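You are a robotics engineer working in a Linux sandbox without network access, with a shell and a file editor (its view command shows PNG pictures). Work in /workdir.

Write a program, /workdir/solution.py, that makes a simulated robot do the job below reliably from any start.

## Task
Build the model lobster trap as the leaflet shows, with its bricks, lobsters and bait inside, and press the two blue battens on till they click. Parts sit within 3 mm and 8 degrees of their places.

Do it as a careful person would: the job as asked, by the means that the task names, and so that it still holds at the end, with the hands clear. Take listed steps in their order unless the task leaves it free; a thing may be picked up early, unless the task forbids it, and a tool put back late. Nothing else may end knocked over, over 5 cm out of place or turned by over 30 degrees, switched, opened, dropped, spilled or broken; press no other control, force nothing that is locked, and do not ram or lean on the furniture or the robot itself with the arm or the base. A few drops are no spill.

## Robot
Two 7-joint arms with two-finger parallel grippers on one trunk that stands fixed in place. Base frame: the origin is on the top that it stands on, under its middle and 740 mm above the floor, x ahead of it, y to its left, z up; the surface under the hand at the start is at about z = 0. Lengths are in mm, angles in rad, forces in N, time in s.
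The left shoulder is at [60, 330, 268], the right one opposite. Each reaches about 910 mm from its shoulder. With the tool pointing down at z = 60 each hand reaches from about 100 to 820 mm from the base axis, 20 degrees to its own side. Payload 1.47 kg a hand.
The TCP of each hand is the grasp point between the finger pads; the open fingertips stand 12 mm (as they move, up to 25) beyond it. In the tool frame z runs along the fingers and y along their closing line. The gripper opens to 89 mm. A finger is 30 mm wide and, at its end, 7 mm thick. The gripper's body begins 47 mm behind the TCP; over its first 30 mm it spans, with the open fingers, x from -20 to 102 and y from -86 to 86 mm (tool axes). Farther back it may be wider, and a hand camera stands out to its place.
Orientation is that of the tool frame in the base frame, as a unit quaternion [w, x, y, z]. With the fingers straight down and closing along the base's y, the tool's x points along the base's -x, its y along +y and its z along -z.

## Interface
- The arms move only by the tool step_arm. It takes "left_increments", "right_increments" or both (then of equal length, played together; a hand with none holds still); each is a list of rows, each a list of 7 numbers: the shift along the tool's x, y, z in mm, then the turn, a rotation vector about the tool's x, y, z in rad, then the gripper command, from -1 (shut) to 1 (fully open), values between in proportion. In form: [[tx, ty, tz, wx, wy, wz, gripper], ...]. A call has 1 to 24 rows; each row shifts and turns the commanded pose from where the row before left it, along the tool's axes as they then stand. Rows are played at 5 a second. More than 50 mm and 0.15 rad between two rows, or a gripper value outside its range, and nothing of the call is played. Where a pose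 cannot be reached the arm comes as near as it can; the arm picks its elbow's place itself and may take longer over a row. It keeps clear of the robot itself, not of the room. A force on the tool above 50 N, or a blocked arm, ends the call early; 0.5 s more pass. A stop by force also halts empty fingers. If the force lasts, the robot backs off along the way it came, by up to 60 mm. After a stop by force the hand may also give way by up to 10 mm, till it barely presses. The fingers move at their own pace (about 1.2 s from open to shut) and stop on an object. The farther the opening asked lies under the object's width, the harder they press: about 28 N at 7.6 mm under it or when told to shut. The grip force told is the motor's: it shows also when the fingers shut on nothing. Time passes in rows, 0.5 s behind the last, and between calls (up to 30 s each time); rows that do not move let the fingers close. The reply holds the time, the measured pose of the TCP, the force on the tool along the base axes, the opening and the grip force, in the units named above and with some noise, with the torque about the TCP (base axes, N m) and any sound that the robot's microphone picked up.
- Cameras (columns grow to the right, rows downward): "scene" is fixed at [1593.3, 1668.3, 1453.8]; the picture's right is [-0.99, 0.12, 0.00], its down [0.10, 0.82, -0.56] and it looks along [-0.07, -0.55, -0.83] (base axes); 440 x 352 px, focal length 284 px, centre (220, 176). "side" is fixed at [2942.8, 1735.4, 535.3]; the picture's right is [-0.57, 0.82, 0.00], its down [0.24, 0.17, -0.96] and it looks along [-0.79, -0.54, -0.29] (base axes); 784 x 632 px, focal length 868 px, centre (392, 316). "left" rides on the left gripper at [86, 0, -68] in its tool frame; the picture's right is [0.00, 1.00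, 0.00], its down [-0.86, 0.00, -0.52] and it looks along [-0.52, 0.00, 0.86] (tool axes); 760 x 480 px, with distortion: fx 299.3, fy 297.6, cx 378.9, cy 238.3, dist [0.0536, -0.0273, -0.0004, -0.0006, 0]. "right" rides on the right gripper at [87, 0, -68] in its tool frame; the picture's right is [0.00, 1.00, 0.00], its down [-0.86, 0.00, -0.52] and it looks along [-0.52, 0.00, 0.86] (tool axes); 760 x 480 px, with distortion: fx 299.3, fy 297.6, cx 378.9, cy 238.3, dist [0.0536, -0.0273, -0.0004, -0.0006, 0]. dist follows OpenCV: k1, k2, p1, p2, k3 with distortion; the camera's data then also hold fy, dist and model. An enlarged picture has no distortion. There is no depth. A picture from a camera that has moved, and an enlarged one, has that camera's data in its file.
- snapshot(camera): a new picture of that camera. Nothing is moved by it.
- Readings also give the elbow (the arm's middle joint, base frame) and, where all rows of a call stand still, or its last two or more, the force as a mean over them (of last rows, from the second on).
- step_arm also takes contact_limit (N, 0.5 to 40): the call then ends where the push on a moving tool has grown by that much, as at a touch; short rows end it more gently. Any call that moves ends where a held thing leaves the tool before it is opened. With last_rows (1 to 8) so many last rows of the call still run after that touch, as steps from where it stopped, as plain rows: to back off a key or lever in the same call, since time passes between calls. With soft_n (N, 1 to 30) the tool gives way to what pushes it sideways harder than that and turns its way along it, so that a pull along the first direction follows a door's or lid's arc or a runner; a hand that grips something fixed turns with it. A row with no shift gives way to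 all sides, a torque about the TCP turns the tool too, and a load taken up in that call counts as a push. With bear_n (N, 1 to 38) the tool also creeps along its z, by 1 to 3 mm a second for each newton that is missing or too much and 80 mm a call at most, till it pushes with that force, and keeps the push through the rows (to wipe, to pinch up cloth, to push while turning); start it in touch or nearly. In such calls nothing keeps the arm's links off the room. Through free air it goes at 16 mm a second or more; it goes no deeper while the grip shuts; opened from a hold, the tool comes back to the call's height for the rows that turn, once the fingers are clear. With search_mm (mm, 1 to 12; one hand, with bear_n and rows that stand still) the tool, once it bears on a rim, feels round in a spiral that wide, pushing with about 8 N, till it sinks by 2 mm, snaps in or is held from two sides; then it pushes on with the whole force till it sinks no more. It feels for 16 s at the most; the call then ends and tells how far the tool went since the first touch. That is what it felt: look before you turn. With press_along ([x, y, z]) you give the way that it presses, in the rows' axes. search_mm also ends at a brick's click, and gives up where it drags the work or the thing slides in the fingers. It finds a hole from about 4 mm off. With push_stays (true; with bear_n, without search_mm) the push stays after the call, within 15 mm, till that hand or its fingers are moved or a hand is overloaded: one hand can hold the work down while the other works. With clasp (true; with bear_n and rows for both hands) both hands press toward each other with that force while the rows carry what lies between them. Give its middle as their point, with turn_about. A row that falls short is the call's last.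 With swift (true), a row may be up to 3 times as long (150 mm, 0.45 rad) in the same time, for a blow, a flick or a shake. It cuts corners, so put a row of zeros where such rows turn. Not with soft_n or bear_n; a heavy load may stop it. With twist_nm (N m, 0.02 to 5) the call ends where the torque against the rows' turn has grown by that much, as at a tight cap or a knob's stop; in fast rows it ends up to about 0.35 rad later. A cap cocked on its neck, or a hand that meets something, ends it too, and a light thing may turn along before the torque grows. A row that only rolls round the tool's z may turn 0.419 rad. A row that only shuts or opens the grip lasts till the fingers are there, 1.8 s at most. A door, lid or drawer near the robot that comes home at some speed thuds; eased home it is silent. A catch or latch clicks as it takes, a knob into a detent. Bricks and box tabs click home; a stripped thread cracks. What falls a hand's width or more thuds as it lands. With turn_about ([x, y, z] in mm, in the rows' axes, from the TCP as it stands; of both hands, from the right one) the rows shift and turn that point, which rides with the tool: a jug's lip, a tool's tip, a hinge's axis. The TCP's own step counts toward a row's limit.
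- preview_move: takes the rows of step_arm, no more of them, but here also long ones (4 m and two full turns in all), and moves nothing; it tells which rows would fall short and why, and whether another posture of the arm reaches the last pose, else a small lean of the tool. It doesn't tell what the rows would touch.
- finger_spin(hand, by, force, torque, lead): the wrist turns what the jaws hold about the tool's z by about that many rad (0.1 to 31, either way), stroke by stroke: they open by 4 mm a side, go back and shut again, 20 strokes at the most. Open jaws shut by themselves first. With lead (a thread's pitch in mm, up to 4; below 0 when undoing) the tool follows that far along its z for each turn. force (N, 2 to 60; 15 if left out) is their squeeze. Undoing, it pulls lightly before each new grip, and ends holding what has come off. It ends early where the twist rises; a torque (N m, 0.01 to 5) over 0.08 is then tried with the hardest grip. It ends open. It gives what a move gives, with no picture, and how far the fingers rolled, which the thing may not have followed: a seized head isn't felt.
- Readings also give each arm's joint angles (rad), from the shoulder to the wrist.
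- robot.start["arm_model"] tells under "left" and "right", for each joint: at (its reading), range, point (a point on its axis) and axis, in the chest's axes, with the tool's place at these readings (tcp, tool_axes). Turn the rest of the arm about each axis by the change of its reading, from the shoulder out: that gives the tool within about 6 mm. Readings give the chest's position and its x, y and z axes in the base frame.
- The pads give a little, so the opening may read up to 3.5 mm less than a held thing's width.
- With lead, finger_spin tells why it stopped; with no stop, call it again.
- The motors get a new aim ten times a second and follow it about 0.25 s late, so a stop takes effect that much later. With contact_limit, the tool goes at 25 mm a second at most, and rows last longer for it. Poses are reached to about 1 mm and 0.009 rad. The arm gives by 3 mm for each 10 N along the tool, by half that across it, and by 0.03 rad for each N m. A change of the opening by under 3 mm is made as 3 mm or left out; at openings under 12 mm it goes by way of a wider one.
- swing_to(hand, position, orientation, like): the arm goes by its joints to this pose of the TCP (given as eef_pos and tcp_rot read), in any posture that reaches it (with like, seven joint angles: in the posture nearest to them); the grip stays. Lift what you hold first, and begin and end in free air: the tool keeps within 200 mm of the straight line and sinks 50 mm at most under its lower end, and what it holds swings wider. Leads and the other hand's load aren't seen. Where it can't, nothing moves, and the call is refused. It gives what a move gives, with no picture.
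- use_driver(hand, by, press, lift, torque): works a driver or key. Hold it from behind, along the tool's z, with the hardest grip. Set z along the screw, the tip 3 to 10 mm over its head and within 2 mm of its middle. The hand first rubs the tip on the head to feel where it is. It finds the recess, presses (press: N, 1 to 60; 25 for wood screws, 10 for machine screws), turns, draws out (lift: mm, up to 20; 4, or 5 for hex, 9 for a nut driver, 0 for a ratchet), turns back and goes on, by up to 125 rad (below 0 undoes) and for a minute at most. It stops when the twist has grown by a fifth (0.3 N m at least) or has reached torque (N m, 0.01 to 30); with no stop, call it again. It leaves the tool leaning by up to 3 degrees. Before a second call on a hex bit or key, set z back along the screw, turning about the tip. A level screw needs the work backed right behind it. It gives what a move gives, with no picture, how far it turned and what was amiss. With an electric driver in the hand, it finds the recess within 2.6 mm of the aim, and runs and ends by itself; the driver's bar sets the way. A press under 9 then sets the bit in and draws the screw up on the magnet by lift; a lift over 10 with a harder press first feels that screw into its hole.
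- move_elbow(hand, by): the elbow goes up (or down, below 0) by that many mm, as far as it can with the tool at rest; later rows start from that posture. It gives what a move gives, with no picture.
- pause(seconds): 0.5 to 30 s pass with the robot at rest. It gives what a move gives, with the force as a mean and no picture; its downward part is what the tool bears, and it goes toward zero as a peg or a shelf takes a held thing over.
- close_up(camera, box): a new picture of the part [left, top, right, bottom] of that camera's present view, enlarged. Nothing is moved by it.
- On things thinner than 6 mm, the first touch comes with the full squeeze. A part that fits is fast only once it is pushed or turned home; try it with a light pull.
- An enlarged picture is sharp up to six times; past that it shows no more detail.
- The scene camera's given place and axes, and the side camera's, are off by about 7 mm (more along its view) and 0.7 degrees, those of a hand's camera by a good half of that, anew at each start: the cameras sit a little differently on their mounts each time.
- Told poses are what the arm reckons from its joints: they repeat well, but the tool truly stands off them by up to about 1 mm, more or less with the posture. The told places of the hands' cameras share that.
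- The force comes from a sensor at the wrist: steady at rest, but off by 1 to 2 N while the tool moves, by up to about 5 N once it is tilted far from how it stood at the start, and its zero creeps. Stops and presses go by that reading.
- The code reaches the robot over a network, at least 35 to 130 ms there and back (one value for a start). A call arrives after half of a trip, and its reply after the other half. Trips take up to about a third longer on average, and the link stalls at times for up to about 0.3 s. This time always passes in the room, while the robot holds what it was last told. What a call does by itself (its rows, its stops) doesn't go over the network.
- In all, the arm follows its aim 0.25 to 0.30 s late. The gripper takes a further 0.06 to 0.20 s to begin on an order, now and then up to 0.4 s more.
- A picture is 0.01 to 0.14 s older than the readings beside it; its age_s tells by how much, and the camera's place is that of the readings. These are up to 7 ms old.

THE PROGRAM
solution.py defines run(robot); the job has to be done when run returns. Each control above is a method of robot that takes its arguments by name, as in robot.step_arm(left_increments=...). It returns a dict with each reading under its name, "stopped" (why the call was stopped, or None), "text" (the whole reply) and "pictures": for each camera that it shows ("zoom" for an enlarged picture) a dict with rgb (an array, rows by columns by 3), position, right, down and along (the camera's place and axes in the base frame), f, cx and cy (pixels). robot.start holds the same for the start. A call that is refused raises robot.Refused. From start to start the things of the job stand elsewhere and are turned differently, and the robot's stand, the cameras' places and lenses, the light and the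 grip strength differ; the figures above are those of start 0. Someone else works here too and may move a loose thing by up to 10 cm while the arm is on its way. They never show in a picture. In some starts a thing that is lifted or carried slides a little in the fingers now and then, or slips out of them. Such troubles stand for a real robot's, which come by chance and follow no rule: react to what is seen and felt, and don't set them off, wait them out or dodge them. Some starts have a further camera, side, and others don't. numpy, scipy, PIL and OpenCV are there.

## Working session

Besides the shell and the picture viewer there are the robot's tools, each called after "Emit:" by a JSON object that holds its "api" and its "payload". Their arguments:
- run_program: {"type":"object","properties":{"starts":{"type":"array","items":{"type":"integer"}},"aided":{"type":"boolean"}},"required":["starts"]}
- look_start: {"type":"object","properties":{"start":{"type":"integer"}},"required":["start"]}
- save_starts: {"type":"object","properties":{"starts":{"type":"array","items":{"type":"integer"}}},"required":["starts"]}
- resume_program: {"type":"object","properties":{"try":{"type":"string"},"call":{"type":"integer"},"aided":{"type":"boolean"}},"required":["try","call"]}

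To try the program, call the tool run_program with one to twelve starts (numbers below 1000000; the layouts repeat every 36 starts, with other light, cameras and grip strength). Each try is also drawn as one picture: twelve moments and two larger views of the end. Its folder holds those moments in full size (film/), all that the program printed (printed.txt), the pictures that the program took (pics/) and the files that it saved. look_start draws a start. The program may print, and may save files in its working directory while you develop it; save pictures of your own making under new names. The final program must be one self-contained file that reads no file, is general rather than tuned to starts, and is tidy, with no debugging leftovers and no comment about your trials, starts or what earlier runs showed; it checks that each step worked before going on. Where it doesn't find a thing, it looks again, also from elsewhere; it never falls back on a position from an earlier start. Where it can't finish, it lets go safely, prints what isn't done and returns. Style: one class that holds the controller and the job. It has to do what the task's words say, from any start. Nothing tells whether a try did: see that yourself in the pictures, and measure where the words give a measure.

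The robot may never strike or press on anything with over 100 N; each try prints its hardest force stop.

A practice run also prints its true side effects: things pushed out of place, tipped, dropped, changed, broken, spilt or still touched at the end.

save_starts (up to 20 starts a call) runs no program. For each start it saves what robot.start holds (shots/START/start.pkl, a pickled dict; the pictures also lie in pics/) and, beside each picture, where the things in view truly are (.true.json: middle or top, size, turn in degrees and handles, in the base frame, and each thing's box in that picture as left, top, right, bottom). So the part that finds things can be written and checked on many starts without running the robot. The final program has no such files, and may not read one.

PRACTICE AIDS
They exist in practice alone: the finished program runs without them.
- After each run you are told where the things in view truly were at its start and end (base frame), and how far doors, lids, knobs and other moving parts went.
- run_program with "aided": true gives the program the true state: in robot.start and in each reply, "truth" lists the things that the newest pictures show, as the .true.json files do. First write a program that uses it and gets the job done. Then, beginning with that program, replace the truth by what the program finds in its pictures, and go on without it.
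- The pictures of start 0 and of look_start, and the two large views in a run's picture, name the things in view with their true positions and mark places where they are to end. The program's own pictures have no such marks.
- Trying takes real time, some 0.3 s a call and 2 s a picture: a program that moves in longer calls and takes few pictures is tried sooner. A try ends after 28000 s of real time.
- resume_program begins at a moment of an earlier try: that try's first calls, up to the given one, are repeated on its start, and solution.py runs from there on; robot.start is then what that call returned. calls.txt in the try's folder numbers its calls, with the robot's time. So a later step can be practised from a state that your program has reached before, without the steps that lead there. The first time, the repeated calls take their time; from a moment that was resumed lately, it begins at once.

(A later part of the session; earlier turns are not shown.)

```bash
cd /workdir && sed -n 450,910p src/f_job.py
```

```text
        if not views:
            return
        scenes = [(views, self.area_round(point, radius + 60))]
        if np.linalg.norm((middle_of(self.floor) - point)[:2]) < radius + 50:
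            fit = self.fit_trap(views, 3, self.floor.pose)
            if fit.share > 0.5 or not self.find_floor(views, self.area_round(point, radius + 150), max(fit.share + 0.1, 0.4)):
                self.move_floor(fit.pose if fit.share > 0.35 else self.floor.pose)
        near = [thing for thing in self.loose() if np.linalg.norm((middle_of(thing) - point)[:2]) < radius
                and not (self.load and thing is self.load.thing)]
        gone = [thing for thing in near if not (self.refind(thing, views) if thing.stray else self.refit(thing, views, 2))]
        self.forget(gone)
        self.gather(scenes, FIXTURES)
        for thing in gone:
            if thing.sort.name in FIXTURES and self.missing(thing.sort.name):
                self.things.append(thing)
        doubtful = self.gather(scenes, PARTS, least, True)
        if doubtful and least == SURE:
            self.review(middle_of(doubtful[0]), doubtful[0].sort.shape.radius + 55, 4, (SEEN + SURE) / 2)

    def refit(self, thing, views, shift):
        """Corrects a standing thing's place from views, and tells whether they show it there."""
        fit = fit_pose(thing.sort.shape, thing.pose, views, self.screens(middle_of(thing), thing),
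                       standing_doubt(thing.sort, thing.pose, shift, False))
        if grade(fit) > SEEN:
            thing.pose = fit.pose
        return grade(fit) > SEEN

    def refind(self, thing, views):
        """The same for a thing that may have shifted or tipped in any way."""
        form, others = thing.sort.shape, self.screens(middle_of(thing), thing)
        fit = settle(thing.sort, fit_pose(form, thing.pose, views, others, free_doubt(form, thing.pose, 3)), views, others)
        thing.pose = fit.pose
        return grade(fit) > SURE

    def search(self, name):
        """Looks all over the table, from near the last trouble outward, till no part of a name is missing."""
        spots = [np.array([x, y, 0.0]) for x in (270, 560) for y in (-460, -150, 150, 460) if self.inset((x, y)) > -100]
        for count in (3, 4):
            for spot in sorted(spots, key=lambda each: np.linalg.norm(each - self.focus)):
                if self.missing(name):
                    self.review(spot, count=count)
        if self.missing(name):
            raise DeadEnd(f"a {name} isn't to be found")

    # ------------------------------------------------------------ choosing how to move a part

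    def stance(self, thing, where, among=None):
        grounds = grounds_at(self.bodies(thing), apply(where, thing.sort.shape.middle))
        return stance(thing.sort, where, grounds, self.tall(), self.arm, self.shunned, among)

    def table_room(self, thing):
        """For each cell of the table, how far it is from the table's edge and from anything but one thing."""
        rows, columns = self.bare_table.shape
        heights = relief(self.bodies(thing) + [(TRUNK, pose())], REACH.min(0) + 760, 760, CELL, 0).heights[:columns, :rows]
        return cv2.distanceTransform(np.uint8(self.bare_table.T & (heights == 0)), cv2.DIST_L2, 5) * CELL

    def free_spots(self, thing, axes, room, hands):
        """For each hand, the two best poses in its reach in which a part that is turned so would lie on the bare table.
        Each comes with the room round it."""
        form, spots = thing.sort.shape, []
        points, half = (thinned(form.edges[:, :3], 120) - form.middle) @ axes.T, int(form.radius / CELL) + 1
        footprint = np.zeros((2 * half + 1,) * 2, np.uint8)
        footprint[tuple(np.rint(points[:, :2] / CELL).astype(int).T + half)] = 1
        room = cv2.erode(room, footprint, borderValue=0).ravel()[self.bare_table.T.ravel()]
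        places, height = REACH.min(0) + CELL * np.argwhere(self.bare_table.T), -((form.corners - form.middle) @ axes[2]).min()
        for hand in hands:
            merits = np.minimum(room, 70) - 500 * (room < 10)
            merits -= 0.2 * np.abs(np.linalg.norm(places - self.arm[hand].points[0, :2], axis=1) - 430)
            for _ in range(2):
                best = np.argmax(merits)
                spots.append((placed(thing.sort, axes, np.r_[places[best], height]), room[best]))
                merits[np.linalg.norm(places - places[best], axis=1) < 100] = -np.inf
        return spots

    def layings(self, thing, take, turns, drop):
        """Transfers that let a part go a little above the bare table in one of some turns; in batches, the best spots first."""
        room, hands = self.table_room(thing), sorted(HANDS, key=lambda each: -HANDS[each] * middle_of(thing)[1])
        for spots in zip(*(self.free_spots(thing, axes, room, hands) for axes in turns)):
            stances = [self.stance(thing, shifted(where, Z * drop), take) for where, around in spots if around >= 10]
            yield [plan for each in stances for plan in islice(transfers(thing.sort, take, each, HANDS), 1)]

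    def handover(self, thing, take, give):
        """Two transfers that bring a part to its goal by way of the other hand, or None."""
        pairs = []
        for giver, side in HANDS.items():
            for yaw in (0, -0.5, 0.5):
                via = self.stance(thing, placed(thing.sort, turn(Z * yaw) @ turn(X * side * np.pi / 4), MEETING))
                seconds = list(islice(transfers(thing.sort, via, give, [other(giver)]), 0, 150, 3))
                pairs += islice(([first, second] for first in islice(transfers(thing.sort, take, via, [giver]), 0, 200, 4)
                                 for second in seconds if hands_apart(first, second)), 1)
        return min(pairs, key=lambda pair: pair[0].cost + pair[1].cost, default=None)

    def detour(self, thing, take, give):
        """A transfer that lays a part on a free spot, turned so that it can be brought to its goal from there; or None.
        Failing that, one that lets it tip over there."""
        sort, spins = thing.sort, [turn(Z * k * np.pi / 4) for k in range(8)]
        for drop in (0, 8):
            for firsts in self.layings(thing, take, [spin @ rest[:3, :3] for spin in spins for rest in sort.rests], drop):
                options = [(first.cost + 1.5 * second.cost, first) for first in firsts for second in islice(
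                    transfers(sort, self.stance(thing, shifted(first.goal, -Z * drop), give), give, HANDS), 1)]
                if options:
                    return [min(options, key=lambda option: option[0])[1]]
        for tilt in (0.6, 1.25):
            leans = [turn(axis * tilt) @ sort.rests[0][:3, :3] for axis in (X, -X, Y, -Y)[:2 if sort.shape.radius > 60 else 4]]
            for firsts in self.layings(thing, take, [spin @ lean for spin in spins for lean in leans], 9):
                if firsts:
                    return [min(firsts, key=lambda first: first.cost)]
        return None

    def choose(self, sort, goal):
        """The next part of a sort, its transfers, and whether they end at the goal. Stray parts go first."""
        for stray in (True, False):
            things, options = [thing for thing in self.loose(sort.name) if thing.stray == stray], []
            gives = [self.stance(thing, goal) for thing in things]
            for thing, give in zip(things, gives):
                options += [(thing, plan) for plan in islice(transfers(sort, self.stance(thing, thing.pose, give), give, HANDS), 1)]
            if options:
                thing, plan = min(options, key=lambda option: option[1].cost)
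                return thing, [plan], True
            for thing, give in zip(things, gives):
                take = self.stance(thing, thing.pose)
                plans = self.handover(thing, take, give) if sort.shape.radius > 60 else None
                plans = plans or self.detour(thing, take, give)
                if plans:
                    return thing, plans, len(plans) == 2
        self.focus = middle_of(self.loose(sort.name)[0])
        raise Setback(f"the fingers can't get at the {sort.name}")

    # ------------------------------------------------------------ taking a part

    def standoff(self, thing, plan):
        """How far the hand has to be backed from a hold for its fingers to be clear of the part."""
        way = (backed(plan.tool, 1) - plan.tool)[:3, 3]
        fingers = apply(thing.pose @ plan.flip @ plan.hold, hand_points(plan.opening, plan.opening)[0])
        return max((corners_of(thing) @ way).max() + 10 - (fingers @ way).min(), 15)

    def seize(self, thing, plan, check):
        """Goes down onto the planned hold, with a last check of the part's place on the way, and shuts the fingers."""
        hand, above = plan.hand, self.standoff(thing, plan)

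        def approach(distance, step=5.0):
            return self.feel_to(hand, backed(thing.pose @ plan.flip @ plan.hold, distance), step)

        if not approach(above):
            raise Setback(f"something is in the way to the {thing.sort.name}")
        check()
        if not (approach(above - 6) and approach(0, 3.5)):
            raise Setback(f"the fingers don't get round the {thing.sort.name}")
        self.set_fingers(hand, 0)
        gap = self.readings[hand + "_finger_gap"]
        if not max(plan.width - 5, 2) < gap < plan.width + 2.5:
            self.set_fingers(hand, plan.opening)
            raise Setback(f"the fingers didn't get hold of the {thing.sort.name}")
        thing.stray = True
        self.load = Record(hand=hand, thing=thing, pose=invert(plan.hold), gap=gap, width=plan.width, seat=None, tries=0,
                           origin=self.tool(hand) @ invert(plan.hold))

    def pick(self, thing, plan, watched):
        """Takes a part up. If its goal is to be watched, the other hand goes there first."""
        hand, planned, self.focus = plan.hand, thing.pose, middle_of(thing)

        def check(shift=1.5):
            if not self.refit(thing, [self.look(hand, corners_of(thing, 25))], shift) or \
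                    pose_gap(thing.sort, thing.pose, planned) > 8:
                raise Setback(f"the {thing.sort.name} isn't where it was")

        with self.trying(plan.tool):
            self.opening[hand] = plan.opening
            self.travel(hand, self.lifted(hand, backed(plan.tool, self.standoff(thing, plan))))
            if watched:
                with suppress(NoWay):
                    self.watch(other(hand), thing.sort, plan.goal, plan.hold)
            check(3)
            self.seize(thing, plan, check)
        self.rise(hand)

    def hand_over(self, first, second):
        """Passes the carried part to the other hand."""
        load, thing, form = self.load, self.load.thing, self.load.thing.sort.shape

        def check():
            sigma = doubt(thing.pose, 1.5, 1.5, 0.01, 0.01, form.middle)
            fit = fit_pose(form, thing.pose, [self.look(second.hand, corners_of(thing, 25))], [], sigma)
            thing.pose = fit.pose if grade(fit) > SEEN else thing.pose

        with self.trying(second.tool):
            self.travel(first.hand, first.goal @ invert(load.pose))
            self.opening[second.hand] = second.opening
            self.travel(second.hand, backed(second.tool, 120))
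            thing.pose = self.tool(first.hand) @ load.pose
            if not self.fit_load([self.look(each, corners_of(thing, 25)) for each in HANDS]):
                raise Setback(f"the {thing.sort.name} isn't to be seen in the hand")
            thing.pose, second.flip = self.tool(first.hand) @ load.pose, invert(first.goal) @ second.tool @ invert(second.hold)
            self.seize(thing, second, check)
        self.load.origin = self.free_spots(thing, second.goal[:3, :3], self.table_room(thing), [second.hand])[0][0]
        self.set_fingers(first.hand, slack_opening(first.width))
        self.retreat(first.hand)

    def fetch(self, sort, seat):
        """Gets a part of a sort into a hand, held so that it can go into the seat."""
        for _ in range(4):
            self.search(sort.name)
            thing, plans, final = self.choose(sort, self.floor.pose @ seat)
            self.pick(thing, plans[0], final and len(plans) == 1)
            if len(plans) == 2:
                self.hand_over(*plans)
            if final:
                self.load.seat = invert(self.floor.pose) @ plans[-1].goal
                return
            self.set_down(plans[0].goal)
            self.review(self.focus, sort.shape.radius + 90)
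        raise Setback(f"the {sort.name} doesn't come to lie so that it can be fitted")

    # ------------------------------------------------------------ setting a part down

    def faces(self, hand, point):
        """Whether a hand's camera has a point well in view."""
        x, y, z = apply(invert(self.aim[hand] @ CAMERA), point)
        return abs(x) < 0.4 * z and -0.3 * z < y < 0.22 * z and z < 600 and self.gap(hand) > 80

    def watch(self, hand, sort, goal, hold):
        """Puts a hand's camera where it tells most about a part that the other hand holds over its goal.
        Tells whether there is such a place."""
        worker, point, tool = other(hand), apply(goal, sort.shape.middle), goal @ hold
        stops = [shifted(tool, Z * z) for z in (0, 60, 130)]
        if not self.load:
            raised = shifted(self.aim[worker], Z * 70)
            stops += list(thinned(np.array([raised] + glide(raised, stops[-1], 100)), 6))
        joints = np.vstack([clear_postures(self.arm[worker], np.array(stops), self.tall())[0], self.joints(worker)])
        others = self.balls(worker, joints).reshape(-1, 4)
        tools, joints, room = self.viewpoints(hand, point, (330, 390, 470, 560), (35, 50), others)
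        efforts = np.abs(joints - self.joints(hand)).max(1) / 25 + np.maximum(0, 0.5 - room)
        if self.faces(hand, point) and ball_gap(self.balls(hand, self.joints(hand)[None]), others)[0] > 30:
            tools, efforts = np.concatenate([tools, self.aim[hand][None]]), np.r_[efforts, -0.15]
        if not len(tools):
            return False
        efforts += sum(np.linalg.norm((tools - failed)[:, :3, 3], axis=1) < 100 for failed in self.shunned)
        part, tool = (shifted(each, Z * (sort.entry + 8)) for each in (goal, tool))
        screens = [(hand_shape(self.gap(worker)), tool, 1.5), (CAMERA_SHAPE, tool, 3)] + self.screens(point)
        known = np.linalg.inv(held_doubt(sort, tool, invert(hold), 3, 2))
        known = known.T @ known + insight(sort.shape, part, (tool @ CAMERA)[:3, 3], screens)
        levers = np.array([np.c_[np.eye(3), np.cross(np.eye(3), corner).T][:2] for corner in thinned(sort.shape.corners, 12)])
        doubts = [np.trace(levers @ np.linalg.inv(known + insight(sort.shape, part, eye, screens)) @ levers.transpose(0, 2, 1),
                           axis1=1, axis2=2).mean() for eye in (tools @ CAMERA)[:, :3, 3]]
        best = np.argmin(0.5 * np.log(doubts) + efforts)
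        if best < len(joints):
            self.opening[hand] = OPEN
            with self.trying(tools[best]):
                self.travel(hand, tools[best], False)
        return True

    def fit_trap(self, views, shift, start):
        others = self.screens(start[:3, 3], *self.built())
        if self.load:
            others.append((self.load.thing.sort.shape, self.tool(self.load.hand) @ self.load.pose, 2))
        sigma = doubt(start, shift, min(shift, 1), shift / 200, min(shift, 1) / 300, self.assembly.middle)
        return fit_pose(self.assembly, start, views, others, sigma)

    def fit_load(self, views):
        """Measures how the part sits between the fingers, and tells whether the views show it."""
        load, tool = self.load, self.tool(self.load.hand)
        sort, screens, best = load.thing.sort, self.screens(tool[:3, 3]), None
        for slide, aside in ((0.7, 0.9), (4, 1.2), (12, 8)):
            if best is None or slide < 10 or grade(best) < SURE:
                fit = fit_pose(sort.shape, tool @ load.pose, views, screens, held_doubt(sort, tool, load.pose, slide, aside))
                best = fit if best is None or grade(fit) > grade(best) + 0.04 else best
        if grade(best) > SEEN:
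            load.pose = invert(tool) @ best.pose
        return grade(best) > SEEN

    def link_views(self, views):
        """Fits the trap in the views of both hands. Gives the move that takes the second view to agree with the first."""
        second = self.fit_trap(views[1:], 4, self.floor.pose)
        first = self.fit_trap(views[:1], 2, second.pose)
        if min(first.share, second.share) < 0.3:
            raise Setback("the trap isn't where it was")
        link = first.pose @ invert(second.pose)
        views[1].pose = link @ views[1].pose
        self.move_floor(first.pose)
        return link, first.pose

    def release(self):
        load, self.load = self.load, None
        load.thing.pose = self.tool(load.hand) @ load.pose
        self.focus = middle_of(load.thing)
        self.set_fingers(load.hand, slack_opening(load.width))
        self.retreat(load.hand)

    def set_down(self, goal):
        """Lowers the carried part onto a place till it touches, and lets it go."""
        hand, tool = self.load.hand, goal @ invert(self.load.pose)
        self.travel(hand, self.lifted(hand, tool))
        if self.feel_to(hand, shifted(tool, Z * 14)):
            self.feel_to(hand, shifted(tool, -Z * 1.5), 2.5, 4)
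        self.release()

    def insert(self):
        """Lowers the carried part into its seat, steering by both cameras, and lets it go."""
        load, self.focus = self.load, middle_of(self.floor)
        hand, thing, sort, seat = load.hand, load.thing, load.thing.sort, load.seat
        load.tries += 1
        self.travel(hand, self.lifted(hand, self.floor.pose @ seat @ invert(load.pose)))
        if not self.watch(other(hand), sort, self.floor.pose @ seat, invert(load.pose)):
            raise Setback("there is no place to watch from")
        thing.pose = self.tool(hand) @ load.pose
        views = [self.look(each, np.vstack([corners_of(thing, 15), corners_of(self.floor, 15)])) for each in (hand, other(hand))]
        link, trap = self.link_views(views)
        if not self.fit_load(views):
            raise Setback(f"the {sort.name} isn't to be seen in the hand")
        for attempt in range(3):
            if not self.feel_to(hand, shifted(trap @ seat @ invert(load.pose), Z * (sort.entry + 8))):
                raise Setback(f"something is in the way of the {sort.name}")
            thing.pose = self.tool(hand) @ load.pose
            points = np.vstack([corners_of(thing, 30), corners_of(Record(sort=sort, pose=trap @ seat), 50)])
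            views = [self.look(each, points) for each in (hand, other(hand))]
            views[1].pose = link @ views[1].pose
            fit = self.fit_trap(views, 1.5, trap)
            if fit.share < 0.3 or not self.fit_load(views):
                raise Setback(f"the {sort.name} or the trap has moved")
            trap = fit.pose
            self.move_floor(trap)
            if self.lower(trap @ seat @ invert(load.pose), attempt > 0):
                return self.release()
        self.shunned.append(self.aim[other(hand)])
        raise Setback(f"the {sort.name} doesn't go into its seat")

    def lower(self, goal, feel_round):
        """Brings the tool down to a pose and tells whether the carried part has gone home; if not, it is eased off."""
        hand, sort = self.load.hand, self.load.thing.sort

        def short():
            return self.tool(hand)[2, 3] - goal[2, 3]

        self.feel_to(hand, shifted(goal, Z * (sort.entry + 2.5)), 2.5)
        self.feel_to(hand, shifted(goal, -Z * 1.5), 2.5, 6)
        if feel_round and short() > NEARLY_HOME:
            self.send(hand, np.zeros((4, 6)), bear_n=8, search_mm=3, press_along=(-goal[2, :3]).tolist())
            self.aim[hand] = self.tool(hand)
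        if (3.5 if sort.name == "batten" else 1.5) < short() < sort.entry - 2:
            self.feel_to(hand, shifted(goal, -Z * 14), 1.5, 12)
        if short() < NEARLY_HOME:
            return True
        self.play(hand, glide(self.aim[hand], shifted(self.aim[hand], Z * 5), 2.5))
        return False

    def confirm(self, hand, thing, seat):
        """Checks with both cameras that a part sits in its seat."""
        sort = thing.sort
        thing.pose = self.floor.pose @ seat
        views = [self.look(each, corners_of(thing, 70)) for each in (hand, other(hand))]
        start = self.link_views(views)[1] @ seat
        fit = fit_pose(sort.shape, start, views, self.screens(middle_of(thing), thing),
                       doubt(start, 2, 2.5, 2 / sort.shape.radius, 3 / sort.shape.radius, sort.shape.middle))
        thing.pose = fit.pose
        if grade(fit) < SEEN or not seated(sort, fit.pose, start):
            raise Setback(f"the {sort.name} doesn't sit in its seat")

    def press(self, batten):
        """Presses on a batten with the shut fingertips, ever harder, till it clicks."""
        self.focus, along = middle_of(batten), batten.pose[:3, 0] * (1, 1, 0)
        tools = np.array([pose(self.focus + Z * (5 + tip_depth(0)), DOWN, np.arctan2(along[1], along[0]) + half)
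                          for half in (0, np.pi)])
        costs = {(hand, k): cost + np.linalg.norm((self.aim[hand] - tools[k]) / (1, 1, 1, 100))
                 for hand in HANDS for k, cost in enumerate(reach_costs(self.arm[hand], tools, self.tall()))}
        hand, k = min(costs, key=costs.get)
        self.set_fingers(hand, 0)
        for offset in (0, -36, 36):
            tool = shifted(tools[k], along * offset)
            self.travel(hand, self.lifted(hand, shifted(tool, Z * 16)))
            self.feel_to(hand, shifted(tool, Z * 5))
            self.feel_to(hand, shifted(tool, -Z * 14), 2, 6)
            for _ in range(12):
                if not self.clicked and np.linalg.norm(self.readings[hand + "_ft_force"]) < 41:
                    self.play(hand, [shifted(self.aim[hand], -Z * 3)] * 2)
            self.play(hand, glide(self.aim[hand], shifted(self.tool(hand), Z * 10), 5))
            self.rise(hand)
            if self.clicked:
                return
        raise Setback("the batten doesn't click")

    # ------------------------------------------------------------ the job

    def fit_in(self, sort, seat):
        """One attempt to get a part of a sort into a seat."""
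        present = [thing for thing in self.loose(sort.name)
                   if not self.load and seated(sort, thing.pose, self.floor.pose @ seat)]
        if not present:
            if not self.load:
                self.fetch(sort, seat)
            hand, present = self.load.hand, [self.load.thing]
            self.insert()
            if not (sort.name == "batten" and self.clicked):
                self.confirm(hand, present[0], seat)
        if sort.name == "batten" and not self.clicked:
            self.press(present[0])
        present[0].seat, present[0].pose = seat, self.floor.pose @ seat
        if sort.shape.colours == WOOD:
            self.assembly = joined([(each.sort.shape, invert(self.floor.pose) @ each.pose) for each in self.built()])

    def clear_hands(self, keep):
        """Brings both hands up; a carried part goes back over the place it came from, and down there unless it is kept."""
        for hand in sorted(HANDS, key=self.carries):
            self.aim[hand] = self.tool(hand)
            self.rise(hand) if self.carries(hand) else self.retreat(hand)
        if self.load and keep:
            self.travel(self.load.hand, self.lifted(self.load.hand, self.load.origin @ invert(self.load.pose)))
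        elif self.load:
            trouble = self.focus
            self.set_down(self.load.origin)
            self.review(self.focus)
            self.focus = trouble

    def recover(self):
        self.clear_hands(self.load is not None and self.load.seat is not None and self.load.tries < 3)
        if self.bare_table is not None:
            self.review(self.focus)

    def persist(self, action, *arguments):
        """Tries an action again and again, with a fresh look after each setback."""
        trouble = None
        for _ in range(ATTEMPTS):
            try:
                if trouble:
                    self.recover()
                return action(*arguments)
            except Setback as setback:
                trouble = setback
        raise DeadEnd(str(trouble))

    def stand_back(self):
        self.clear_hands(False)
        for hand in HANDS:
            self.opening[hand] = OPEN
            self.park(hand)

    def build(self):
        tasks = [(KINDS[name], seat) for name in PARTS for seat in KINDS[name].seats]
        try:
            self.persist(self.survey)
            while tasks:
                self.clicked, self.shunned = False, []
                self.persist(self.fit_in, *tasks[0])
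                del tasks[0]
        except DeadEnd as reason:
            print(f"Stopped because {reason}. Not fitted: {', '.join(sort.name for sort, _ in tasks)}.")
        try:
            self.persist(self.stand_back)
        except DeadEnd as reason:
            print(f"The hands couldn't be parked because {reason}.")


def run(robot):
    TrapBuilder(robot).build()
```

```bash
cd /workdir && cat src/z_dev.py | head -120; grep -n "side panel" runs/024_start61/log.txt | cut -c1-260 | head -40
```

```text
# ---- dev tail
import pickle as _pk, time as _t, traceback as _tb, resource as _rs, os as _os
cv2.setNumThreads(1)
np.set_printoptions(precision=2, suppress=True, linewidth=200)
_L = open('log.txt', 'w'); _F = open('fits.pkl', 'wb'); _P = _pk.Pickler(_F); _S = Record(calls=0, pics=0, depth=0, t=0, T0=_t.time(), fits=0, quiet=0)
def _log(*a):
    print('%d %.0f %.0f %.0f' % (_S.calls + CALL0, _S.t, _t.process_time(), _t.time() - _S.T0), ' ' * _S.depth, *a, file=_L, flush=True)
def _name(form):
    return next((n for n, k in KINDS.items() if k.shape is form), 'trap')
_fit = fit_pose
def fit_pose(form, start, views, others, sigma):
    f = _fit(form, start, views, others, sigma)
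    if not _S.quiet:
        _P.dump((form, start, [(v.n, v.pose, v.cast) for v in views], list(others), sigma, f)); _F.flush()
        d = apply(f.pose, form.middle) - apply(start, form.middle)
        _log('#%d' % _S.fits, _name(form), [v.n for v in views], 'sh %.2f ti %.2f n %d' % (f.share, f.tint, f.count), 'd', d, 'deg', np.degrees(turn_vector(f.pose[:3, :3] @ start[:3, :3].T)))
        _S.fits += 1
    return f
def _finder(inner, label):
    def outer(sort, *a):
        _S.quiet += 1; r = inner(sort, *a); _S.quiet -= 1; views = a[-3]
        if r: _P.dump((sort.shape, r[0].pose, [(v.n, v.pose, v.cast) for v in views], list(a[-1]), a[-2], r[0])); _F.flush(); _S.fits += 1
        _log(label, '#%d' % (_S.fits - 1) if r else '', sort.name, [v.n for v in views], ' '.join('%.2f/%.2f%s' % (f.share, f.tint, apply(f.pose, sort.shape.middle).round()) for f in r[:STOCK.get(sort.name, 1) + 1]))
        return r
    return outer
locate, locate_fallen = _finder(locate, 'locate'), _finder(locate_fallen, 'fallen')
_view_of = view_of
def view_of(picture, blockers):
    v = _view_of(picture, blockers); v.n = _S.pics; _S.pics += 1
    _P.dump(Record(n=v.n, picture={k: x for k, x in picture.items() if k != 'rgb'}, blockers=blockers)); _F.flush()
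    return v
def _traced(name):
    inner = getattr(TrapBuilder, name)
    def outer(self, *a, **k):
        _log(name, *[x if isinstance(x, (str, int, float)) else getattr(x, 'name', None) or (x[:3, 3] if getattr(x, 'shape', 0) == (4, 4) else x if getattr(x, 'shape', 0) == (3,) else '') for x in a]); _S.depth += 1
        try:
            return inner(self, *a, **k)
        except (Setback, DeadEnd) as e:
            if not getattr(e, 'told', 0): _log('SETBACK', e); e.told = 1
            raise
        finally:
            _S.depth -= 1
    setattr(TrapBuilder, name, outer)
for _n in 'survey review search fit_in fetch pick hand_over handover detour insert lower press confirm watch park swing inspect release set_down recover stand_back'.split():
    _traced(_n)
class Dev(TrapBuilder):
    dropping = None
    def call(self, control, **a):
        class Spy:
            Refused = robot_.Refused
            def __getattr__(_, name):
                def go(**a):
                    try: r = getattr(robot_, name)(**a)
                    except robot_.Refused: _S.calls += 1; raise
                    self.readings.update(r); self.told(name, a, r); return r
                return go
        self.robot = Spy()
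        return super().call(control, **a)
    def told(self, control, a, r):
        _S.calls += 1; _S.t = r.get('time_s', _S.t)
        extra = [l for l in r['text'].split('\n') if not l.startswith(('time_s', 'left_', 'right_', 'chest', 'left joints allow', 'right joints allow'))]
        if control == 'close_up':
            if r.get('truth'): _pk.dump(r['truth'], open('truth%d.pkl' % _S.pics, 'wb'))
            if any(l.startswith('heard') for l in extra): _log('> look', extra)
        else:
            h = a.get('hand') or ('left' if 'left_increments' in a else 'right')
            _log('>', control[:4], h[0], len(a.get(h + '_increments', ())), a.get('contact_limit', a.get('by', '')), np.array(r[h + '_eef_pos']), 'e', twist_between(self.aim[h], self.tool(h))[:3].round(1), 'F', np.array(r[h + '_ft_force']), 'g', r[h + '_finger_gap'], 'q3 %.2f q7 %.2f' % tuple(self.joints(h)[[2, 6]]), 'L%.0f' % ball_gap(link_balls(self.arm[h], self.joints(h)[None])[:, 1:], self.tall())[0], ' | '.join(extra).replace('the force on the tool changed by as much as was asked; the commanded pose now lies on the row\'s line, as far along as the tool got', 'TOUCH')[:300])
    def calibrate(self, views):
        _S.quiet += 1
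        try: super().calibrate(views)
        finally: _S.quiet -= 1
        _log('mount', *[m * (1, 1, 1, 1e3, 1e3, 1e3) for m in self.mount.values()], middle_of(self.floor), *self.cast.values())
    def choose(self, sort, goal):
        thing, plans, final = super().choose(sort, goal)
        for p in plans: _log('plan', p.hand, round(p.cost, 2), p.width, p.opening, middle_of(thing), 'z', p.tool[:3, 2], 'to', apply(p.goal, sort.shape.middle), 'z', (p.goal @ p.hold)[:3, 2], final)
        return thing, plans, final
    def insert(self):
        if self.load.thing.sort.name in DROP:
            DROP.remove(self.load.thing.sort.name); self.dropping = np.random.default_rng(int(abs(self.floor.pose[0, 3]) * 100) + len(DROP)).uniform(0.05, 0.75)
        return super().insert()
    def lower(self, goal, feel_round):
        return super().lower(shifted(goal, turn(Z * _S.calls) @ X * OFFSET * 0 + turn(Z * len(self.built())) @ X * OFFSET), feel_round)
    def play(self, hand, path, **options):
        if self.dropping and self.carries(hand):
            k = int(self.dropping * len(path)) + 1; self.dropping = None; _log('FORCED DROP')
            super().play(hand, path[:k], **options); self.set_fingers(hand, self.load.width + 8); self.set_fingers(hand, 0)
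        return super().play(hand, path, **options)
    def state(self):
        return dict(things=[(t.sort.name, t.pose, t.seat, t.stray) for t in self.things], mount=self.mount, aim=self.aim, opening=self.opening, bare=np.packbits(self.bare_table), bshape=self.bare_table.shape, table=self.table, cast=self.cast,
                    lens={h: {k: (v if k != 'rgb' else v.shape) for k, v in l.items()} for h, l in self.lens.items()}, arm=self.arm, readings={k: v for k, v in self.readings.items() if k.startswith(('left_', 'right_'))})
    def survey(self):
        if STATE is None: super().survey()
    def fit_in(self, sort, seat):
        if any(t.sort is sort and t.seat is not None and pose_gap(sort, t.seat, seat) < 1 for t in self.things): return
        if not self.load: _pk.dump(self.state(), open('state%d.pkl' % (_S.calls + CALL0), 'wb')); _log('STATE', _S.calls + CALL0, 'rss', _rs.getrusage(0).ru_maxrss >> 10)
        if sort.name == UNTIL: raise KeyboardInterrupt
        super().fit_in(sort, seat); _log('DONE', sort.name)
def run(robot):
    global robot_
    robot_ = robot
    if STATE is None: b = Dev(robot)
    else:
        s = _pk.loads(__import__('base64').b64decode(STATE)); b = Dev.__new__(Dev)
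        b.readings, b.arm, b.mount, b.aim, b.opening, b.load = dict(robot.start), s['arm'], s['mount'], s['aim'], s['opening'], None
        b.lens = {h: dict(l, rgb=np.zeros(l['rgb'], np.uint8)) for h, l in s['lens'].items()}
        b.bare_table = np.unpackbits(s['bare'])[:np.prod(s['bshape'])].reshape(s['bshape']) > 0
        b.table, b.cast, b.focus, b.shunned, b.clicked = s['table'], s['cast'], MEETING, [], False
        b.things = [Record(sort=KINDS[t[0]], pose=t[1], seat=t[2], stray=t[3:] == (True,)) for t in s['things']]; b.floor = next(t for t in b.things if t.sort.name == 'floor')
        b.assembly = joined([(t.sort.shape, invert(b.floor.pose) @ t.pose) for t in b.built()])
    try: b.build()
    except KeyboardInterrupt: pass
    except Exception: _log(_tb.format_exc()); print(_tb.format_exc()[-600:])
    _log('END rss', _rs.getrusage(0).ru_maxrss >> 10)
46:40 107 25 176   locate #9 side panel [12, 13, 14] 0.26/0.88[731. 372.  52.]
52:40 107 34 191   locate #15 side panel [12, 13, 14] 0.26/0.88[731. 372.  52.]
242:145 334 62 646     locate #72 side panel [49, 50, 51] 0.10/0.99[343. 620.  52.] 0.06/0.96[550. 611.  52.] 0.05/0.92[456. 615.  52.]
243:145 334 65 649     fallen  side panel [49, 50, 51] 
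283:167 384 72 769  fit_in side panel [  0. -80.  20.]
284:167 384 72 769   fetch side panel [  0. -80.  20.]
285:167 384 72 769    search side panel
295:174 403 75 799      locate #89 side panel [60, 61, 62] 0.66/0.28[ 430. -274.   52.] 0.56/0.39[ 380. -273.   52.] 0.10/0.16[ 573. -249.   52.]
296:174 403 79 803      fallen #90 side panel [60, 61, 62] 0.20/0.64[ 528. -217.   26.] 0.19/0.40[ 560. -217.   52.]
307:183 428 86 851       locate #94 side panel [63, 64, 65, 66] 0.69/0.22[ 429. -275.   51.] 0.51/0.39[ 380. -273.   52.] 0.22/0.30[ 443. -275.   52.]
308:183 428 89 855       fallen #95 side panel [63, 64, 65, 66] 0.48/0.55[ 429. -274.   53.]
311:183 428 96 861       locate #98 side panel [63, 64, 65, 66] 0.53/0.41[ 380. -273.   52.] 0.10/0.05[ 442. -274.   52.]
312:183 428 100 866       fallen #99 side panel [63, 64, 65, 66] 0.53/0.41[ 380. -273.   52.]
326:189 467 109 925      locate #107 side panel [67, 68, 69] 0.08/0.94[731. 155.  52.] 0.06/0.09[691. 259.  52.]
327:189 467 113 929      fallen  side panel [67, 68, 69] 
339:196 490 122 978      locate #111 side panel [70, 71, 72] 0.65/0.30[ 379. -273.   52.] 0.13/0.11[ 507. -189.   52.] 0.12/0.04[ 474. -234.   52.]
340:196 490 126 982      fallen #112 side panel [70, 71, 72] 0.47/0.59[ 379. -273.   52.]
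350:205 518 132 1023       #115 side panel [73, 74, 75, 76] sh 0.67 ti 0.22 n 1999 d [-0.02  0.08 -0.31] deg [0.03 0.01 0.01]
351:205 518 132 1023       #116 side panel [73, 74, 75, 76] sh 0.68 ti 0.22 n 1999 d [-0.01 -0.02 -0.84] deg [ 0.04 -0.08  0.  ]
353:205 518 134 1025       locate #118 side panel [73, 74, 75, 76] 0.67/0.22[ 429. -274.   51.] 0.59/0.29[ 379. -273.   51.] 0.21/0.25[ 415. -274.   52.]
354:205 518 138 1029       fallen #119 side panel [73, 74, 75, 76] 0.38/0.51[ 428. -275.   48.] 0.32/0.44[ 433. -274.   41.]
366:212 543 146 1072      locate #124 side panel [77, 78, 79] 0.20/0.10[466. 224.  52.]
367:212 543 150 1076      fallen #125 side panel [77, 78, 79] 0.21/0.89[484. 121.  49.]
376:218 568 158 1115      locate #128 side panel [80, 81, 82] 0.31/0.12[ 380. -288.   52.] 0.23/0.18[ 387. -273.   52.] 0.05/0.03[ 396. -367.   52.]
377:218 568 161 1117      fallen #129 side panel [80, 81, 82] 0.09/0.13[ 528. -272.    6.] 0.05/0.13[ 546. -362.   39.]
389:228 592 167 1158       locate #133 side panel [83, 84, 85, 86] 0.54/0.33[ 430. -275.   51.] 0.51/0.36[ 380. -273.   52.] 0.22/0.42[ 384. -273.   52.]
390:228 592 170 1161       fallen #134 side panel [83, 84, 85, 86] 0.52/0.37[ 380. -273.   52.]
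400:235 616 177 1195      locate #137 side panel [87, 88, 89] 0.65/0.31[ 380. -273.   52.] 0.55/0.19[ 429. -274.   52.] 0.08/0.20[ 381. -331.   52.]
401:235 616 179 1198      fallen #138 side panel [87, 88, 89] 0.31/0.56[ 376. -275.   51.]
412:244 639 185 1232       locate #142 side panel [90, 91, 92, 93] 0.64/0.21[ 429. -275.   51.] 0.59/0.31[ 380. -273.   51.] 0.19/0.32[ 414. -276.   52.]
413:244 639 189 1237       fallen #143 side panel [90, 91, 92, 93] 0.42/0.48[ 430. -275.   53.]
432:253 670 198 1281      locate #151 side panel [94, 95, 96] 0.09/0.93[731. 454.  52.] 0.06/0.07[691. 350.  52.]
433:253 670 202 1285      fallen #152 side panel [94, 95, 96] 0.15/0.74[566. 594.  47.]
447:262 698 209 1326      locate #157 side panel [97, 98, 99] 0.13/0.77[411. 610.  52.]
448:262 698 213 1330      fallen #158 side panel [97, 98, 99] 0.15/0.73[258. 601.  -3.]
461:272 724 220 1373      locate #163 side panel [100, 101, 102, 103] 0.67/0.22[ 430. -274.   51.] 0.44/0.45[ 380. -273.   52.]
462:272 724 225 1378      fallen #164 side panel [100, 101, 102, 103] 0.15/0.19[ 505. -208.   40.] 0.14/0.40[ 558. -218.   50.]
476:284 756 233 1423       locate #168 side panel [104, 105, 106, 107] 0.72/0.23[ 429. -275.   51.] 0.55/0.43[ 380. -273.   51.] 0.21/0.31[ 443. -276.   52.]
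477:284 756 237 1428       fallen #169 side panel [104, 105, 106, 107] 0.49/0.55[ 429. -275.   52.]
480:284 756 243 1434       locate #172 side panel [104, 105, 106, 107] 0.72/0.23[ 429. -275.   51.] 0.55/0.43[ 380. -273.   51.] 0.21/0.31[ 443. -276.   52.]
```

```bash
cd /workdir && cat rp.py t20.py sub.py lg.sh sm.sh build.py; sed -n 1,70p runs/024_start61/log.txt | cut -c1-220
```

```text
"offline access to a run: R=Run('010_start0'); R.view(n); R.fits[k]; R.show(k)"
import sys,pickle,json,glob,time
exec(''.join(open('/workdir/src/'+f+'.py').read() for f in 'a_geom b_parts c_arm d_sight e_plan f_job'.split()))
np.set_printoptions(precision=2,suppress=True,linewidth=170); cv2.setNumThreads(1)
class Run:
    def __init__(s,name):
        s.dir='/workdir/runs/'+name; s.files=sorted(glob.glob(s.dir+'/pics/*_zoom.png'),key=lambda f:int(f.split('/')[-1].split('_')[0])); s.meta={}; s.fits=[]; s.poses={}
        U=pickle.Unpickler(open(s.dir+'/fits.pkl','rb'))
        try:
            while 1:
                r=U.load()
                if isinstance(r,tuple): s.fits.append(r); s.poses.update({x[0]:x[1] for x in r[2] if x[0] not in s.poses})
                else: s.meta[r.n]=r
        except (EOFError,pickle.UnpicklingError): pass
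        s.files=s.files[len(s.files)-len(s.meta):]
    def view(s,n,where=None,cast=(0,0)):
        m=s.meta[n]; rgb=cv2.imread(s.files[n])[:,:,::-1].copy(); v=view_of(dict(m.picture,rgb=rgb),m.blockers); v.rgb=rgb; v.n=n; v.cast=cast
        v.hand=min(zip(HANDS,m.blockers),key=lambda b:np.linalg.norm((b[1][1]@CAMERA-v.told)[:3,3]))[0]
        v.pose=where if where is not None else s.poses.get(n,v.told); return v
    def state(s,k=None):
        fs=sorted(glob.glob(s.dir+'/state*.pkl'),key=lambda f:int(f.split('state')[-1][:-4])); d=pickle.load(open(fs[0] if k is None else s.dir+'/state%d.pkl'%k,'rb'))
        b=TrapBuilder.__new__(TrapBuilder); b.arm,b.mount,b.aim,b.opening,b.load=d['arm'],d['mount'],d['aim'],d['opening'],None
        b.bare_table=np.unpackbits(d['bare'])[:np.prod(d['bshape'])].reshape(d['bshape'])>0
        b.table=d.get('table')
        b.focus,b.shunned,b.clicked=MEETING,[],False; b.readings=d.get('readings') or fake_readings(b)
        b.things=[Record(sort=KINDS[t[0]],pose=t[1],seat=t[2],stray=t[3:]==(True,)) for t in d['things']]; b.floor=next(t for t in b.things if t.sort.name=='floor')
        b.assembly=joined([(t.sort.shape,invert(b.floor.pose)@t.pose) for t in b.built()]); return b
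    def args(s,k):
        form,start,vs,others,sigma,f=s.fits[k]; return form,start,[s.view(*x) for x in vs],others,sigma
    def show(s,*ks):
        ims=[]
        for k in ks:
            form,start,vs,others,sigma=s.args(k); ims+=[draw(v,[(form,s.fits[k][5].pose)],others) for v in vs]
        montage(ims)
def fake_readings(b):
    r={}
    for h in HANDS:
        x,y,z,w=Rotation.from_matrix(b.aim[h][:3,:3]).as_quat()
        r.update({h+'_tcp_rot':[w,x,y,z],h+'_eef_pos':b.aim[h][:3,3],h+'_joint angles':postures(b.arm[h],b.aim[h][None])[0][0],h+'_finger_gap':b.opening[h]})
    return r
def draw(view,items,others=(),col=(0,255,0)):
    im=view.rgb[:,:,::-1].copy()
    for form,where in items:
        idx=visible_edges(view,form,where,list(others)+[(f,w,-.25) for f,w in items if w is not where],5000)
        for p in project(view,apply(where,form.edges[idx,:3]))[0]: cv2.circle(im,tuple(int(round(c*16)) for c in p),12,col,-1,cv2.LINE_AA,4)
    cv2.putText(im,str(view.n),(5,20),0,.7,(0,255,255),2); return im
def montage(ims,cols=2,out='/workdir/v/a.png'):
    cols=min(cols,len(ims)); ims=ims+[0*ims[0]]*(-len(ims)%cols); im=np.vstack([np.hstack(ims[i:i+cols]) for i in range(0,len(ims),cols)])
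    cv2.imwrite(out,im if im.shape[1]<1600 else cv2.resize(im,None,fx=1520/im.shape[1],fy=1520/im.shape[1],interpolation=cv2.INTER_AREA))
if __name__=='__main__':
    R=Run(sys.argv[1])
    if sys.argv[2]=='v': montage([draw(R.view(int(n)),[]) for n in sys.argv[3:]])
    else: R.show(*map(int,sys.argv[2:]))
"replay the survey's stock-taking offline"
from acc import *
for run in sys.argv[1:]:
    R=Run(run); f=sorted(glob.glob(R.dir+'/state*.pkl'),key=lambda f:int(f.split('state')[-1][:-4]))[0]; d=pickle.load(open(f,'rb')); b=R.state(); t0=time.process_time()
    L=open(R.dir+'/log.txt').read().split('STATE')[0]; sets=sorted(set(re.findall(r'locate .*lath \[([\d, ]+)\]',L))); scenes=[]
    trays=b.loose('tray'); b.forget([t for t in b.loose() if t.sort.name!='leaflet'])
    for s in sets:
        vs=[R.view(int(n)) for n in s.split(',')]
        for v in vs: v.pose=twisted(v.told,b.mount[v.hand]); v.cast=d['cast'][v.hand]
        mid=np.mean([v.pose[:3,3] for v in vs],0); tray=min(trays,key=lambda t:np.linalg.norm(middle_of(t)-mid)); scenes.append((vs,b.area_round(middle_of(tray),340)))
    b.gather(scenes,PARTS); out=[]
    for t in b.loose():
        if t.sort.seats:
            m=true_mid(R,[v.n for s in scenes for v in s[0]],t.sort.name,middle_of(t))
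            if m is None and t.sort.name!='batten' or m is not None and np.linalg.norm((m-middle_of(t))[:2])>3: out.append('%s %s %s'%(t.sort.name,middle_of(t).round(),m))
    print(run,'missing',[n for n in PARTS for k in range(b.missing(n))],out,'%.0fs'%(time.process_time()-t0),flush=True)
def sub(f,*pairs):
    f=f if '/' in f else '/workdir/src/'+f
    s=open(f).read()
    for a,b in pairs:
        assert s.count(a)==1,(f,s.count(a),a); s=s.replace(a,b)
    open(f,'w').write(s)
def cut(f,a,b,new):
    "replace from a up to (not including) b"
    f=f if '/' in f else '/workdir/src/'+f
    s=open(f).read(); assert s.count(a)==1,(f,s.count(a),a); i=s.index(a); j=s.index(b,i+len(a)) if b else len(s)
    open(f,'w').write(s[:i]+new+s[j:])
lg () 
{ 
    awk -v a=$2 -v b=$3 '$1>=a && $1<=b' runs/$1/log.txt | grep -v "#[0-9]" | sed 's/  */ /g; s/^\([0-9]*\) [0-9]* [0-9]* [0-9]*/\1/; s/ e \[[^]]*\] F \[[^]]*\]//' | cut -c1-${4:-170}
}
#!/bin/bash
# sm.sh RUNPREFIX : setbacks and oddities per start
for d in runs/$1_start*; do echo "== $d $(tail -1 $d/log.txt | cut -c1-60) done $(grep -c DONE $d/log.txt) retries $(grep -c 'lower.*True' $d/log.txt)"; grep "SETBACK\|FORCED\|Error\|hand_over\|set_down\|leant\|stopped in.*force on the tool was\|blocked\|thud" $d/log.txt | sed 's/  */ /g' | cut -c1-${2:-150} | head -${3:-12}; done
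"build.py [final | until=NAME | state=PATH | drop=a,b]"
import sys,base64,re
a=dict(x.split('=') if '=' in x else (x,1) for x in sys.argv[1:])
s=''.join(open('/workdir/src/'+f+'.py').read() for f in 'a_geom b_parts c_arm d_sight e_plan f_job'.split())
if 'final' not in a:
    st=a.get('state')
    s+='\nUNTIL=%r\nSTATE=%r\nCALL0=%d\nDROP=%r\nOFFSET=%s\n'%(a.get('until'),st and base64.b64encode(open(st,'rb').read()).decode(),int(re.search(r'state(\d+)',st)[1]) if st else 0,[x for x in a.get('drop','').split(',') if x],a.get('offset',0))+open('/workdir/src/z_dev.py').read()
compile(s,'solution.py','exec'); open('/workdir/solution.py','w').write(s); print(len(s.splitlines()),'lines')
0 0 1 0  survey
1 3 1 3   > step l 11  [489.8 416.7 372.4] e [0.7 0.1 0. ] F [ 0.1 -0.3  0.1] g 88.8 q3 1.06 q7 2.71 L9313 
2 5 1 5   > step r 9  [387.  -56.1 372.3] e [ 0.1 -0.1  0.1] F [0.  0.2 0.4] g 88.8 q3 0.07 q7 -2.46 L9302 
2 5 1 5   swing left [405.92 335.88 398.43]
3 8 1 9    > swin l 0  [406.  335.5 398.1] e [ 83.6 -81.4 -25.7] F [ 0.1 -0.6  0.2] g 88.8 q3 0.02 q7 2.60 L9296 
3 8 1 9   swing right [ 405.92 -335.88  398.43]
4 14 1 16    > swin r 0  [ 406.2 -336.   398.6] e [ -18.6 -279.9  -26.3] F [-0.5 -0.4  0. ] g 88.8 q3 0.02 q7 2.60 L9296 
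5 16 1 19   > step l 6  [405.9 335.9 398.2] e [-0.   0.   0.2] F [ 0.1 -0.3  0.1] g 88.8 q3 0.02 q7 2.60 L9296 
7 20 1 28   > step l 16  [557.5 369.6 398.1] e [ 0.1 -0.   0.4] F [-0.3 -0.2  0.2] g 88.8 q3 -0.07 q7 1.12 L9305 
9 24 1 35   > step l 17  [599.3 212.8 398.2] e [-0.3 -0.1  0.1] F [-0.1  0.4 -0.2] g 88.8 q3 0.01 q7 -0.36 L9310 
11 28 1 41   > step l 17  [442.6 171.3 398.3] e [-0.7  0.4 -0.1] F [-0.1 -0.1 -0.3] g 88.8 q3 0.00 q7 -1.86 L9299 
12 28 1 44   park left
13 32 1 48    > step l 14  [380.3 520.2 380.4] e [-0.2 -0.3 -0.4] F [-0.4  0.1 -0.1] g 88.8 q3 -0.35 q7 -1.98 L9309 
14 33 1 50   > step r 6  [ 406.2 -335.9  398.5] e [-0.2 -0.2 -0.1] F [-0.5 -0.4  0.1] g 88.8 q3 0.02 q7 2.60 L9296 
16 37 1 57   > step r 16  [ 557.8 -369.3  397.9] e [-0.1 -0.4  0.5] F [-0.5  0.8 -0.1] g 88.8 q3 -0.07 q7 1.13 L9305 
18 41 1 62   > step r 17  [ 599.5 -213.   397.8] e [-0.4  0.4  0.6] F [0.8 1.  0.5] g 88.8 q3 0.00 q7 -0.37 L9310 
20 46 1 69   > step r 17  [ 442.3 -171.   398.5] e [-0.2 -0.5 -0.1] F [ 0.5 -0.1  0.6] g 88.8 q3 -0.00 q7 -1.86 L9299 
21 46 1 70   park right
22 49 1 74    > step r 14  [ 380.  -519.9  380.5] e [ 0.1  0.  -0.5] F [-0.1  0.2  0.2] g 88.8 q3 -0.35 q7 -1.99 L9309 
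22 49 4 77   locate #0 floor [0, 1, 2, 3, 4, 5, 6, 7] 0.41/0.69[522.  21.  23.]
22 49 5 78   mount [-0.33 -3.53 -4.7   3.86  4.07 -3.6 ] [ 0.11 -3.64 -4.57  4.36  0.43  3.48] [523.25  15.85  23.  ] [-0.03  0.06] [ 0.1  -0.11]
22 49 8 81   locate #1 leaflet [0, 1, 2, 3, 4, 5, 6, 7] 0.56/0.45[185. -51. 135.] 0.24/0.24[ 487. -352.  135.]
22 49 10 84   locate #2 tray [0, 1, 2, 3, 4, 5, 6, 7] 0.64/0.65[520. 314.   9.] 0.43/0.33[ 520. -277.    9.]
22 49 13 91   locate #3 leaflet [0, 1, 2, 3, 4, 5, 6, 7] 0.56/0.45[185. -51. 135.] 0.24/0.24[ 487. -352.  135.]
22 49 15 95   locate #4 tray [0, 1, 2, 3, 4, 5, 6, 7] 0.43/0.33[ 520. -277.    9.]
22 49 17 99   locate #5 tray [0, 1, 2, 3, 4, 5, 6, 7] 0.43/0.33[ 520. -277.    9.]
22 49 17 99   inspect [523.25  15.85  23.  ] 160 2 
23 69 17 117    > step l 20  [512.5 -42.9 196.2] e [-0.6  0.4  0.4] F [-0.4 -0.1  0. ] g 88.8 q3 0.27 q7 -1.11 L84 
25 75 17 124    > step l 24  [553.5  67.9 197.2] e [ 0.   0.2 -0.5] F [-0.3 -0.1  0.2] g 88.8 q3 -0.19 q7 1.63 L91 
26 76 17 126    > step l 2  [552.9  68.1 196.6] e [-0.2 -0.4  0.1] F [-0.2 -0.3  0. ] g 88.8 q3 -0.19 q7 1.63 L91 
27 76 17 127   inspect [523.25  15.85  23.  ] 160 2 
27 76 17 127    park left False 
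28 80 17 132     > step l 18  [379.6 519.8 380. ] e [ 0.  -0.4  0. ] F [-0.1 -0.4  0. ] g 88.8 q3 -0.62 q7 1.81 L108 
29 81 17 133     > move l 0 21.045752529519746 [380.4 519.6 380.2] e [-0.5  0.1 -0.2] F [-0.2  0.  -0.1] g 88.8 q3 -0.45 q7 1.72 L100 
30 86 17 138    > step r 21  [512.6  75.1 196.3] e [-0.1 -0.2  0.4] F [0.5 0.1 0.4] g 88.8 q3 0.28 q7 -1.04 L38 
32 92 17 145    > step r 24  [553.2 -36.5 196.7] e [0.  0.2 0. ] F [0.1 0.6 0.1] g 88.8 q3 -0.22 q7 1.66 L41 
33 93 17 146    > step r 2  [553.1 -36.5 196.7] e [-0.   0.3  0. ] F [-0.2  0.3  0.2] g 88.8 q3 -0.22 q7 1.66 L41 
34 93 19 151   mount [-0.81 -3.36 -5.51  4.34  4.89 -3.52] [ 0.77 -3.84 -6.32  4.28 -0.52  2.91] [523.21  16.05  23.  ] [-0.03  0.06] [ 0.1  -0.11]
34 93 19 152   inspect [519.71 314.24   8.7 ] 230
35 97 19 156    > step l 9  [460.4 417.2 294. ] e [-0.5  0.1 -0.4] F [-0.5  0.1  0.5] g 88.8 q3 -0.24 q7 2.04 L98 
37 102 19 163    > step l 21  [639.3 313.9 293.2] e [0.1 0.3 0.5] F [-0.6 -0.2 -0.3] g 88.8 q3 -0.15 q7 0.01 L89 
39 107 20 169    > step l 21  [459.9 210.8 293.7] e [ 0.1  0.1 -0. ] F [-0.3 -0.2  0. ] g 88.8 q3 -0.03 q7 -1.92 L99 
40 107 20 171   locate #6 bead [12, 13, 14] 0.88/1.00[583. 227.  32.] 0.12/0.70[683. 613.  32.]
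40 107 22 173   locate #7 lobster [12, 13, 14] 0.83/1.00[635. 239.  20.] 0.80/1.00[635. 350.  20.]
40 107 24 175   locate #8 brick [12, 13, 14] 0.93/1.00[547. 289.  26.] 0.87/1.00[713. 310.  12.]
40 107 25 176   locate #9 side panel [12, 13, 14] 0.26/0.88[731. 372.  52.]
40 107 26 177   locate #10 end frame [12, 13, 14] 0.83/0.98[435. 305.  60.] 0.69/0.95[435. 214.  60.] 0.51/0.95[435. 259.  60.]
40 107 26 178   locate #11 net frame [12, 13, 14] 0.78/0.97[435. 304.  52.] 0.73/0.95[435. 259.  52.]
40 107 28 180   locate #12 lath [12, 13, 14] 0.32/1.00[473.  24.  30.] 0.31/1.00[467.  18.  30.] 0.28/1.00[525.  42.  30.] 0.22/0.62[475. 179.  30.] 0.22/0.60[394. 209.  30.]
40 107 31 184   locate #13 buoy [12, 13, 14] 0.87/1.00[558. 507.  14.]
40 107 33 187   locate #14 batten [12, 13, 14] 0.86/0.91[435. 365.  23.] 0.77/1.00[435. 415.  23.]
40 107 34 191   locate #15 side panel [12, 13, 14] 0.26/0.88[731. 372.  52.]
40 107 36 196   locate #16 lath [12, 13, 14] 0.42/0.98[464.  -2.  30.] 0.36/0.81[457.  22.  30.] 0.33/1.00[472.  24.  30.] 0.28/1.00[525.  42.  30.] 0.22/0.94[522.  22.  30.]
40 107 38 200   locate #17 tray [12, 13, 14] 0.79/0.99[520. 314.   9.]
40 107 39 203   locate  tray [12, 13, 14] 
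40 107 42 214   locate #18 tray [0, 1, 2, 3, 4, 5, 6, 7] 0.41/0.31[ 521. -277.    9.]
40 107 42 214  STATE 40 rss 277
40 107 42 214  fit_in bead [-57.5   0.    5. ]
40 107 42 214   fetch bead [-57.5   0.    5. ]
40 107 42 214    search bead
40 107 43 218    plan left 0.34 24 34 [582.97 227.25  31.72] z [ 0. -0. -1.] to [517.65 -41.18  19.  ] z [ 0.  0. -1.] True
40 107 43 218    pick   True
41 134 43 242     > step l 12  [582.9 227.7 152.7] e [-0.4 -0.1 -0.3] F [-0.3  0.   0.3] g 33.6 q3 -0.05 q7 -1.00 L87 
41 134 43 242     watch right bead [517.65 -41.18   5.  ] [-0.    0.   26.92]
42 137 43 246      > step r 9  [ 640.3 -144.7  254.2] e [-0.1  0.5  0.3] F [0.1 0.1 0.3] g 88.8 q3 -0.18 q7 0.93 L33 
43 137 43 247     #19 bead [15] sh 0.87 ti 0.99 n 76 d [-0.16 -0.52  0.02] deg [-0. -0.  0.]
44 141 43 251     > step l 15 8 [583.5 226.5  80. ] e [ 0.5 -0.5  0.2] F [-0.1 -0.2  0. ] g 33.6 q3 -0.10 q7 -1.02 L84 
45 141 43 252     #20 bead [16] sh 0.88 ti 1.00 n 79 d [ 0.13 -0.2   0.01] deg [-0.  0. -0.]
46 142 43 253     > step l 2 8 [583.3 226.7  73.9] e [-0.  -0.4  0.3] F [ 0.3 -0.2 -0.2] g 33.6 q3 -0.10 q7 -1.02 L83 
47 144 43 256     > step l 9 8 [584.1 226.2  45.8] e [ 0.7 -0.9 -1.1] F [-0.3 -0.1  0.1] g 33.6 q3 -0.09 q7 -1.02 L82 
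```

```bash
cd /workdir && export OPENBLAS_NUM_THREADS=1; python rp.py 024_start61 v 4 5 60 61 12 13
```

```text
(no output)
```

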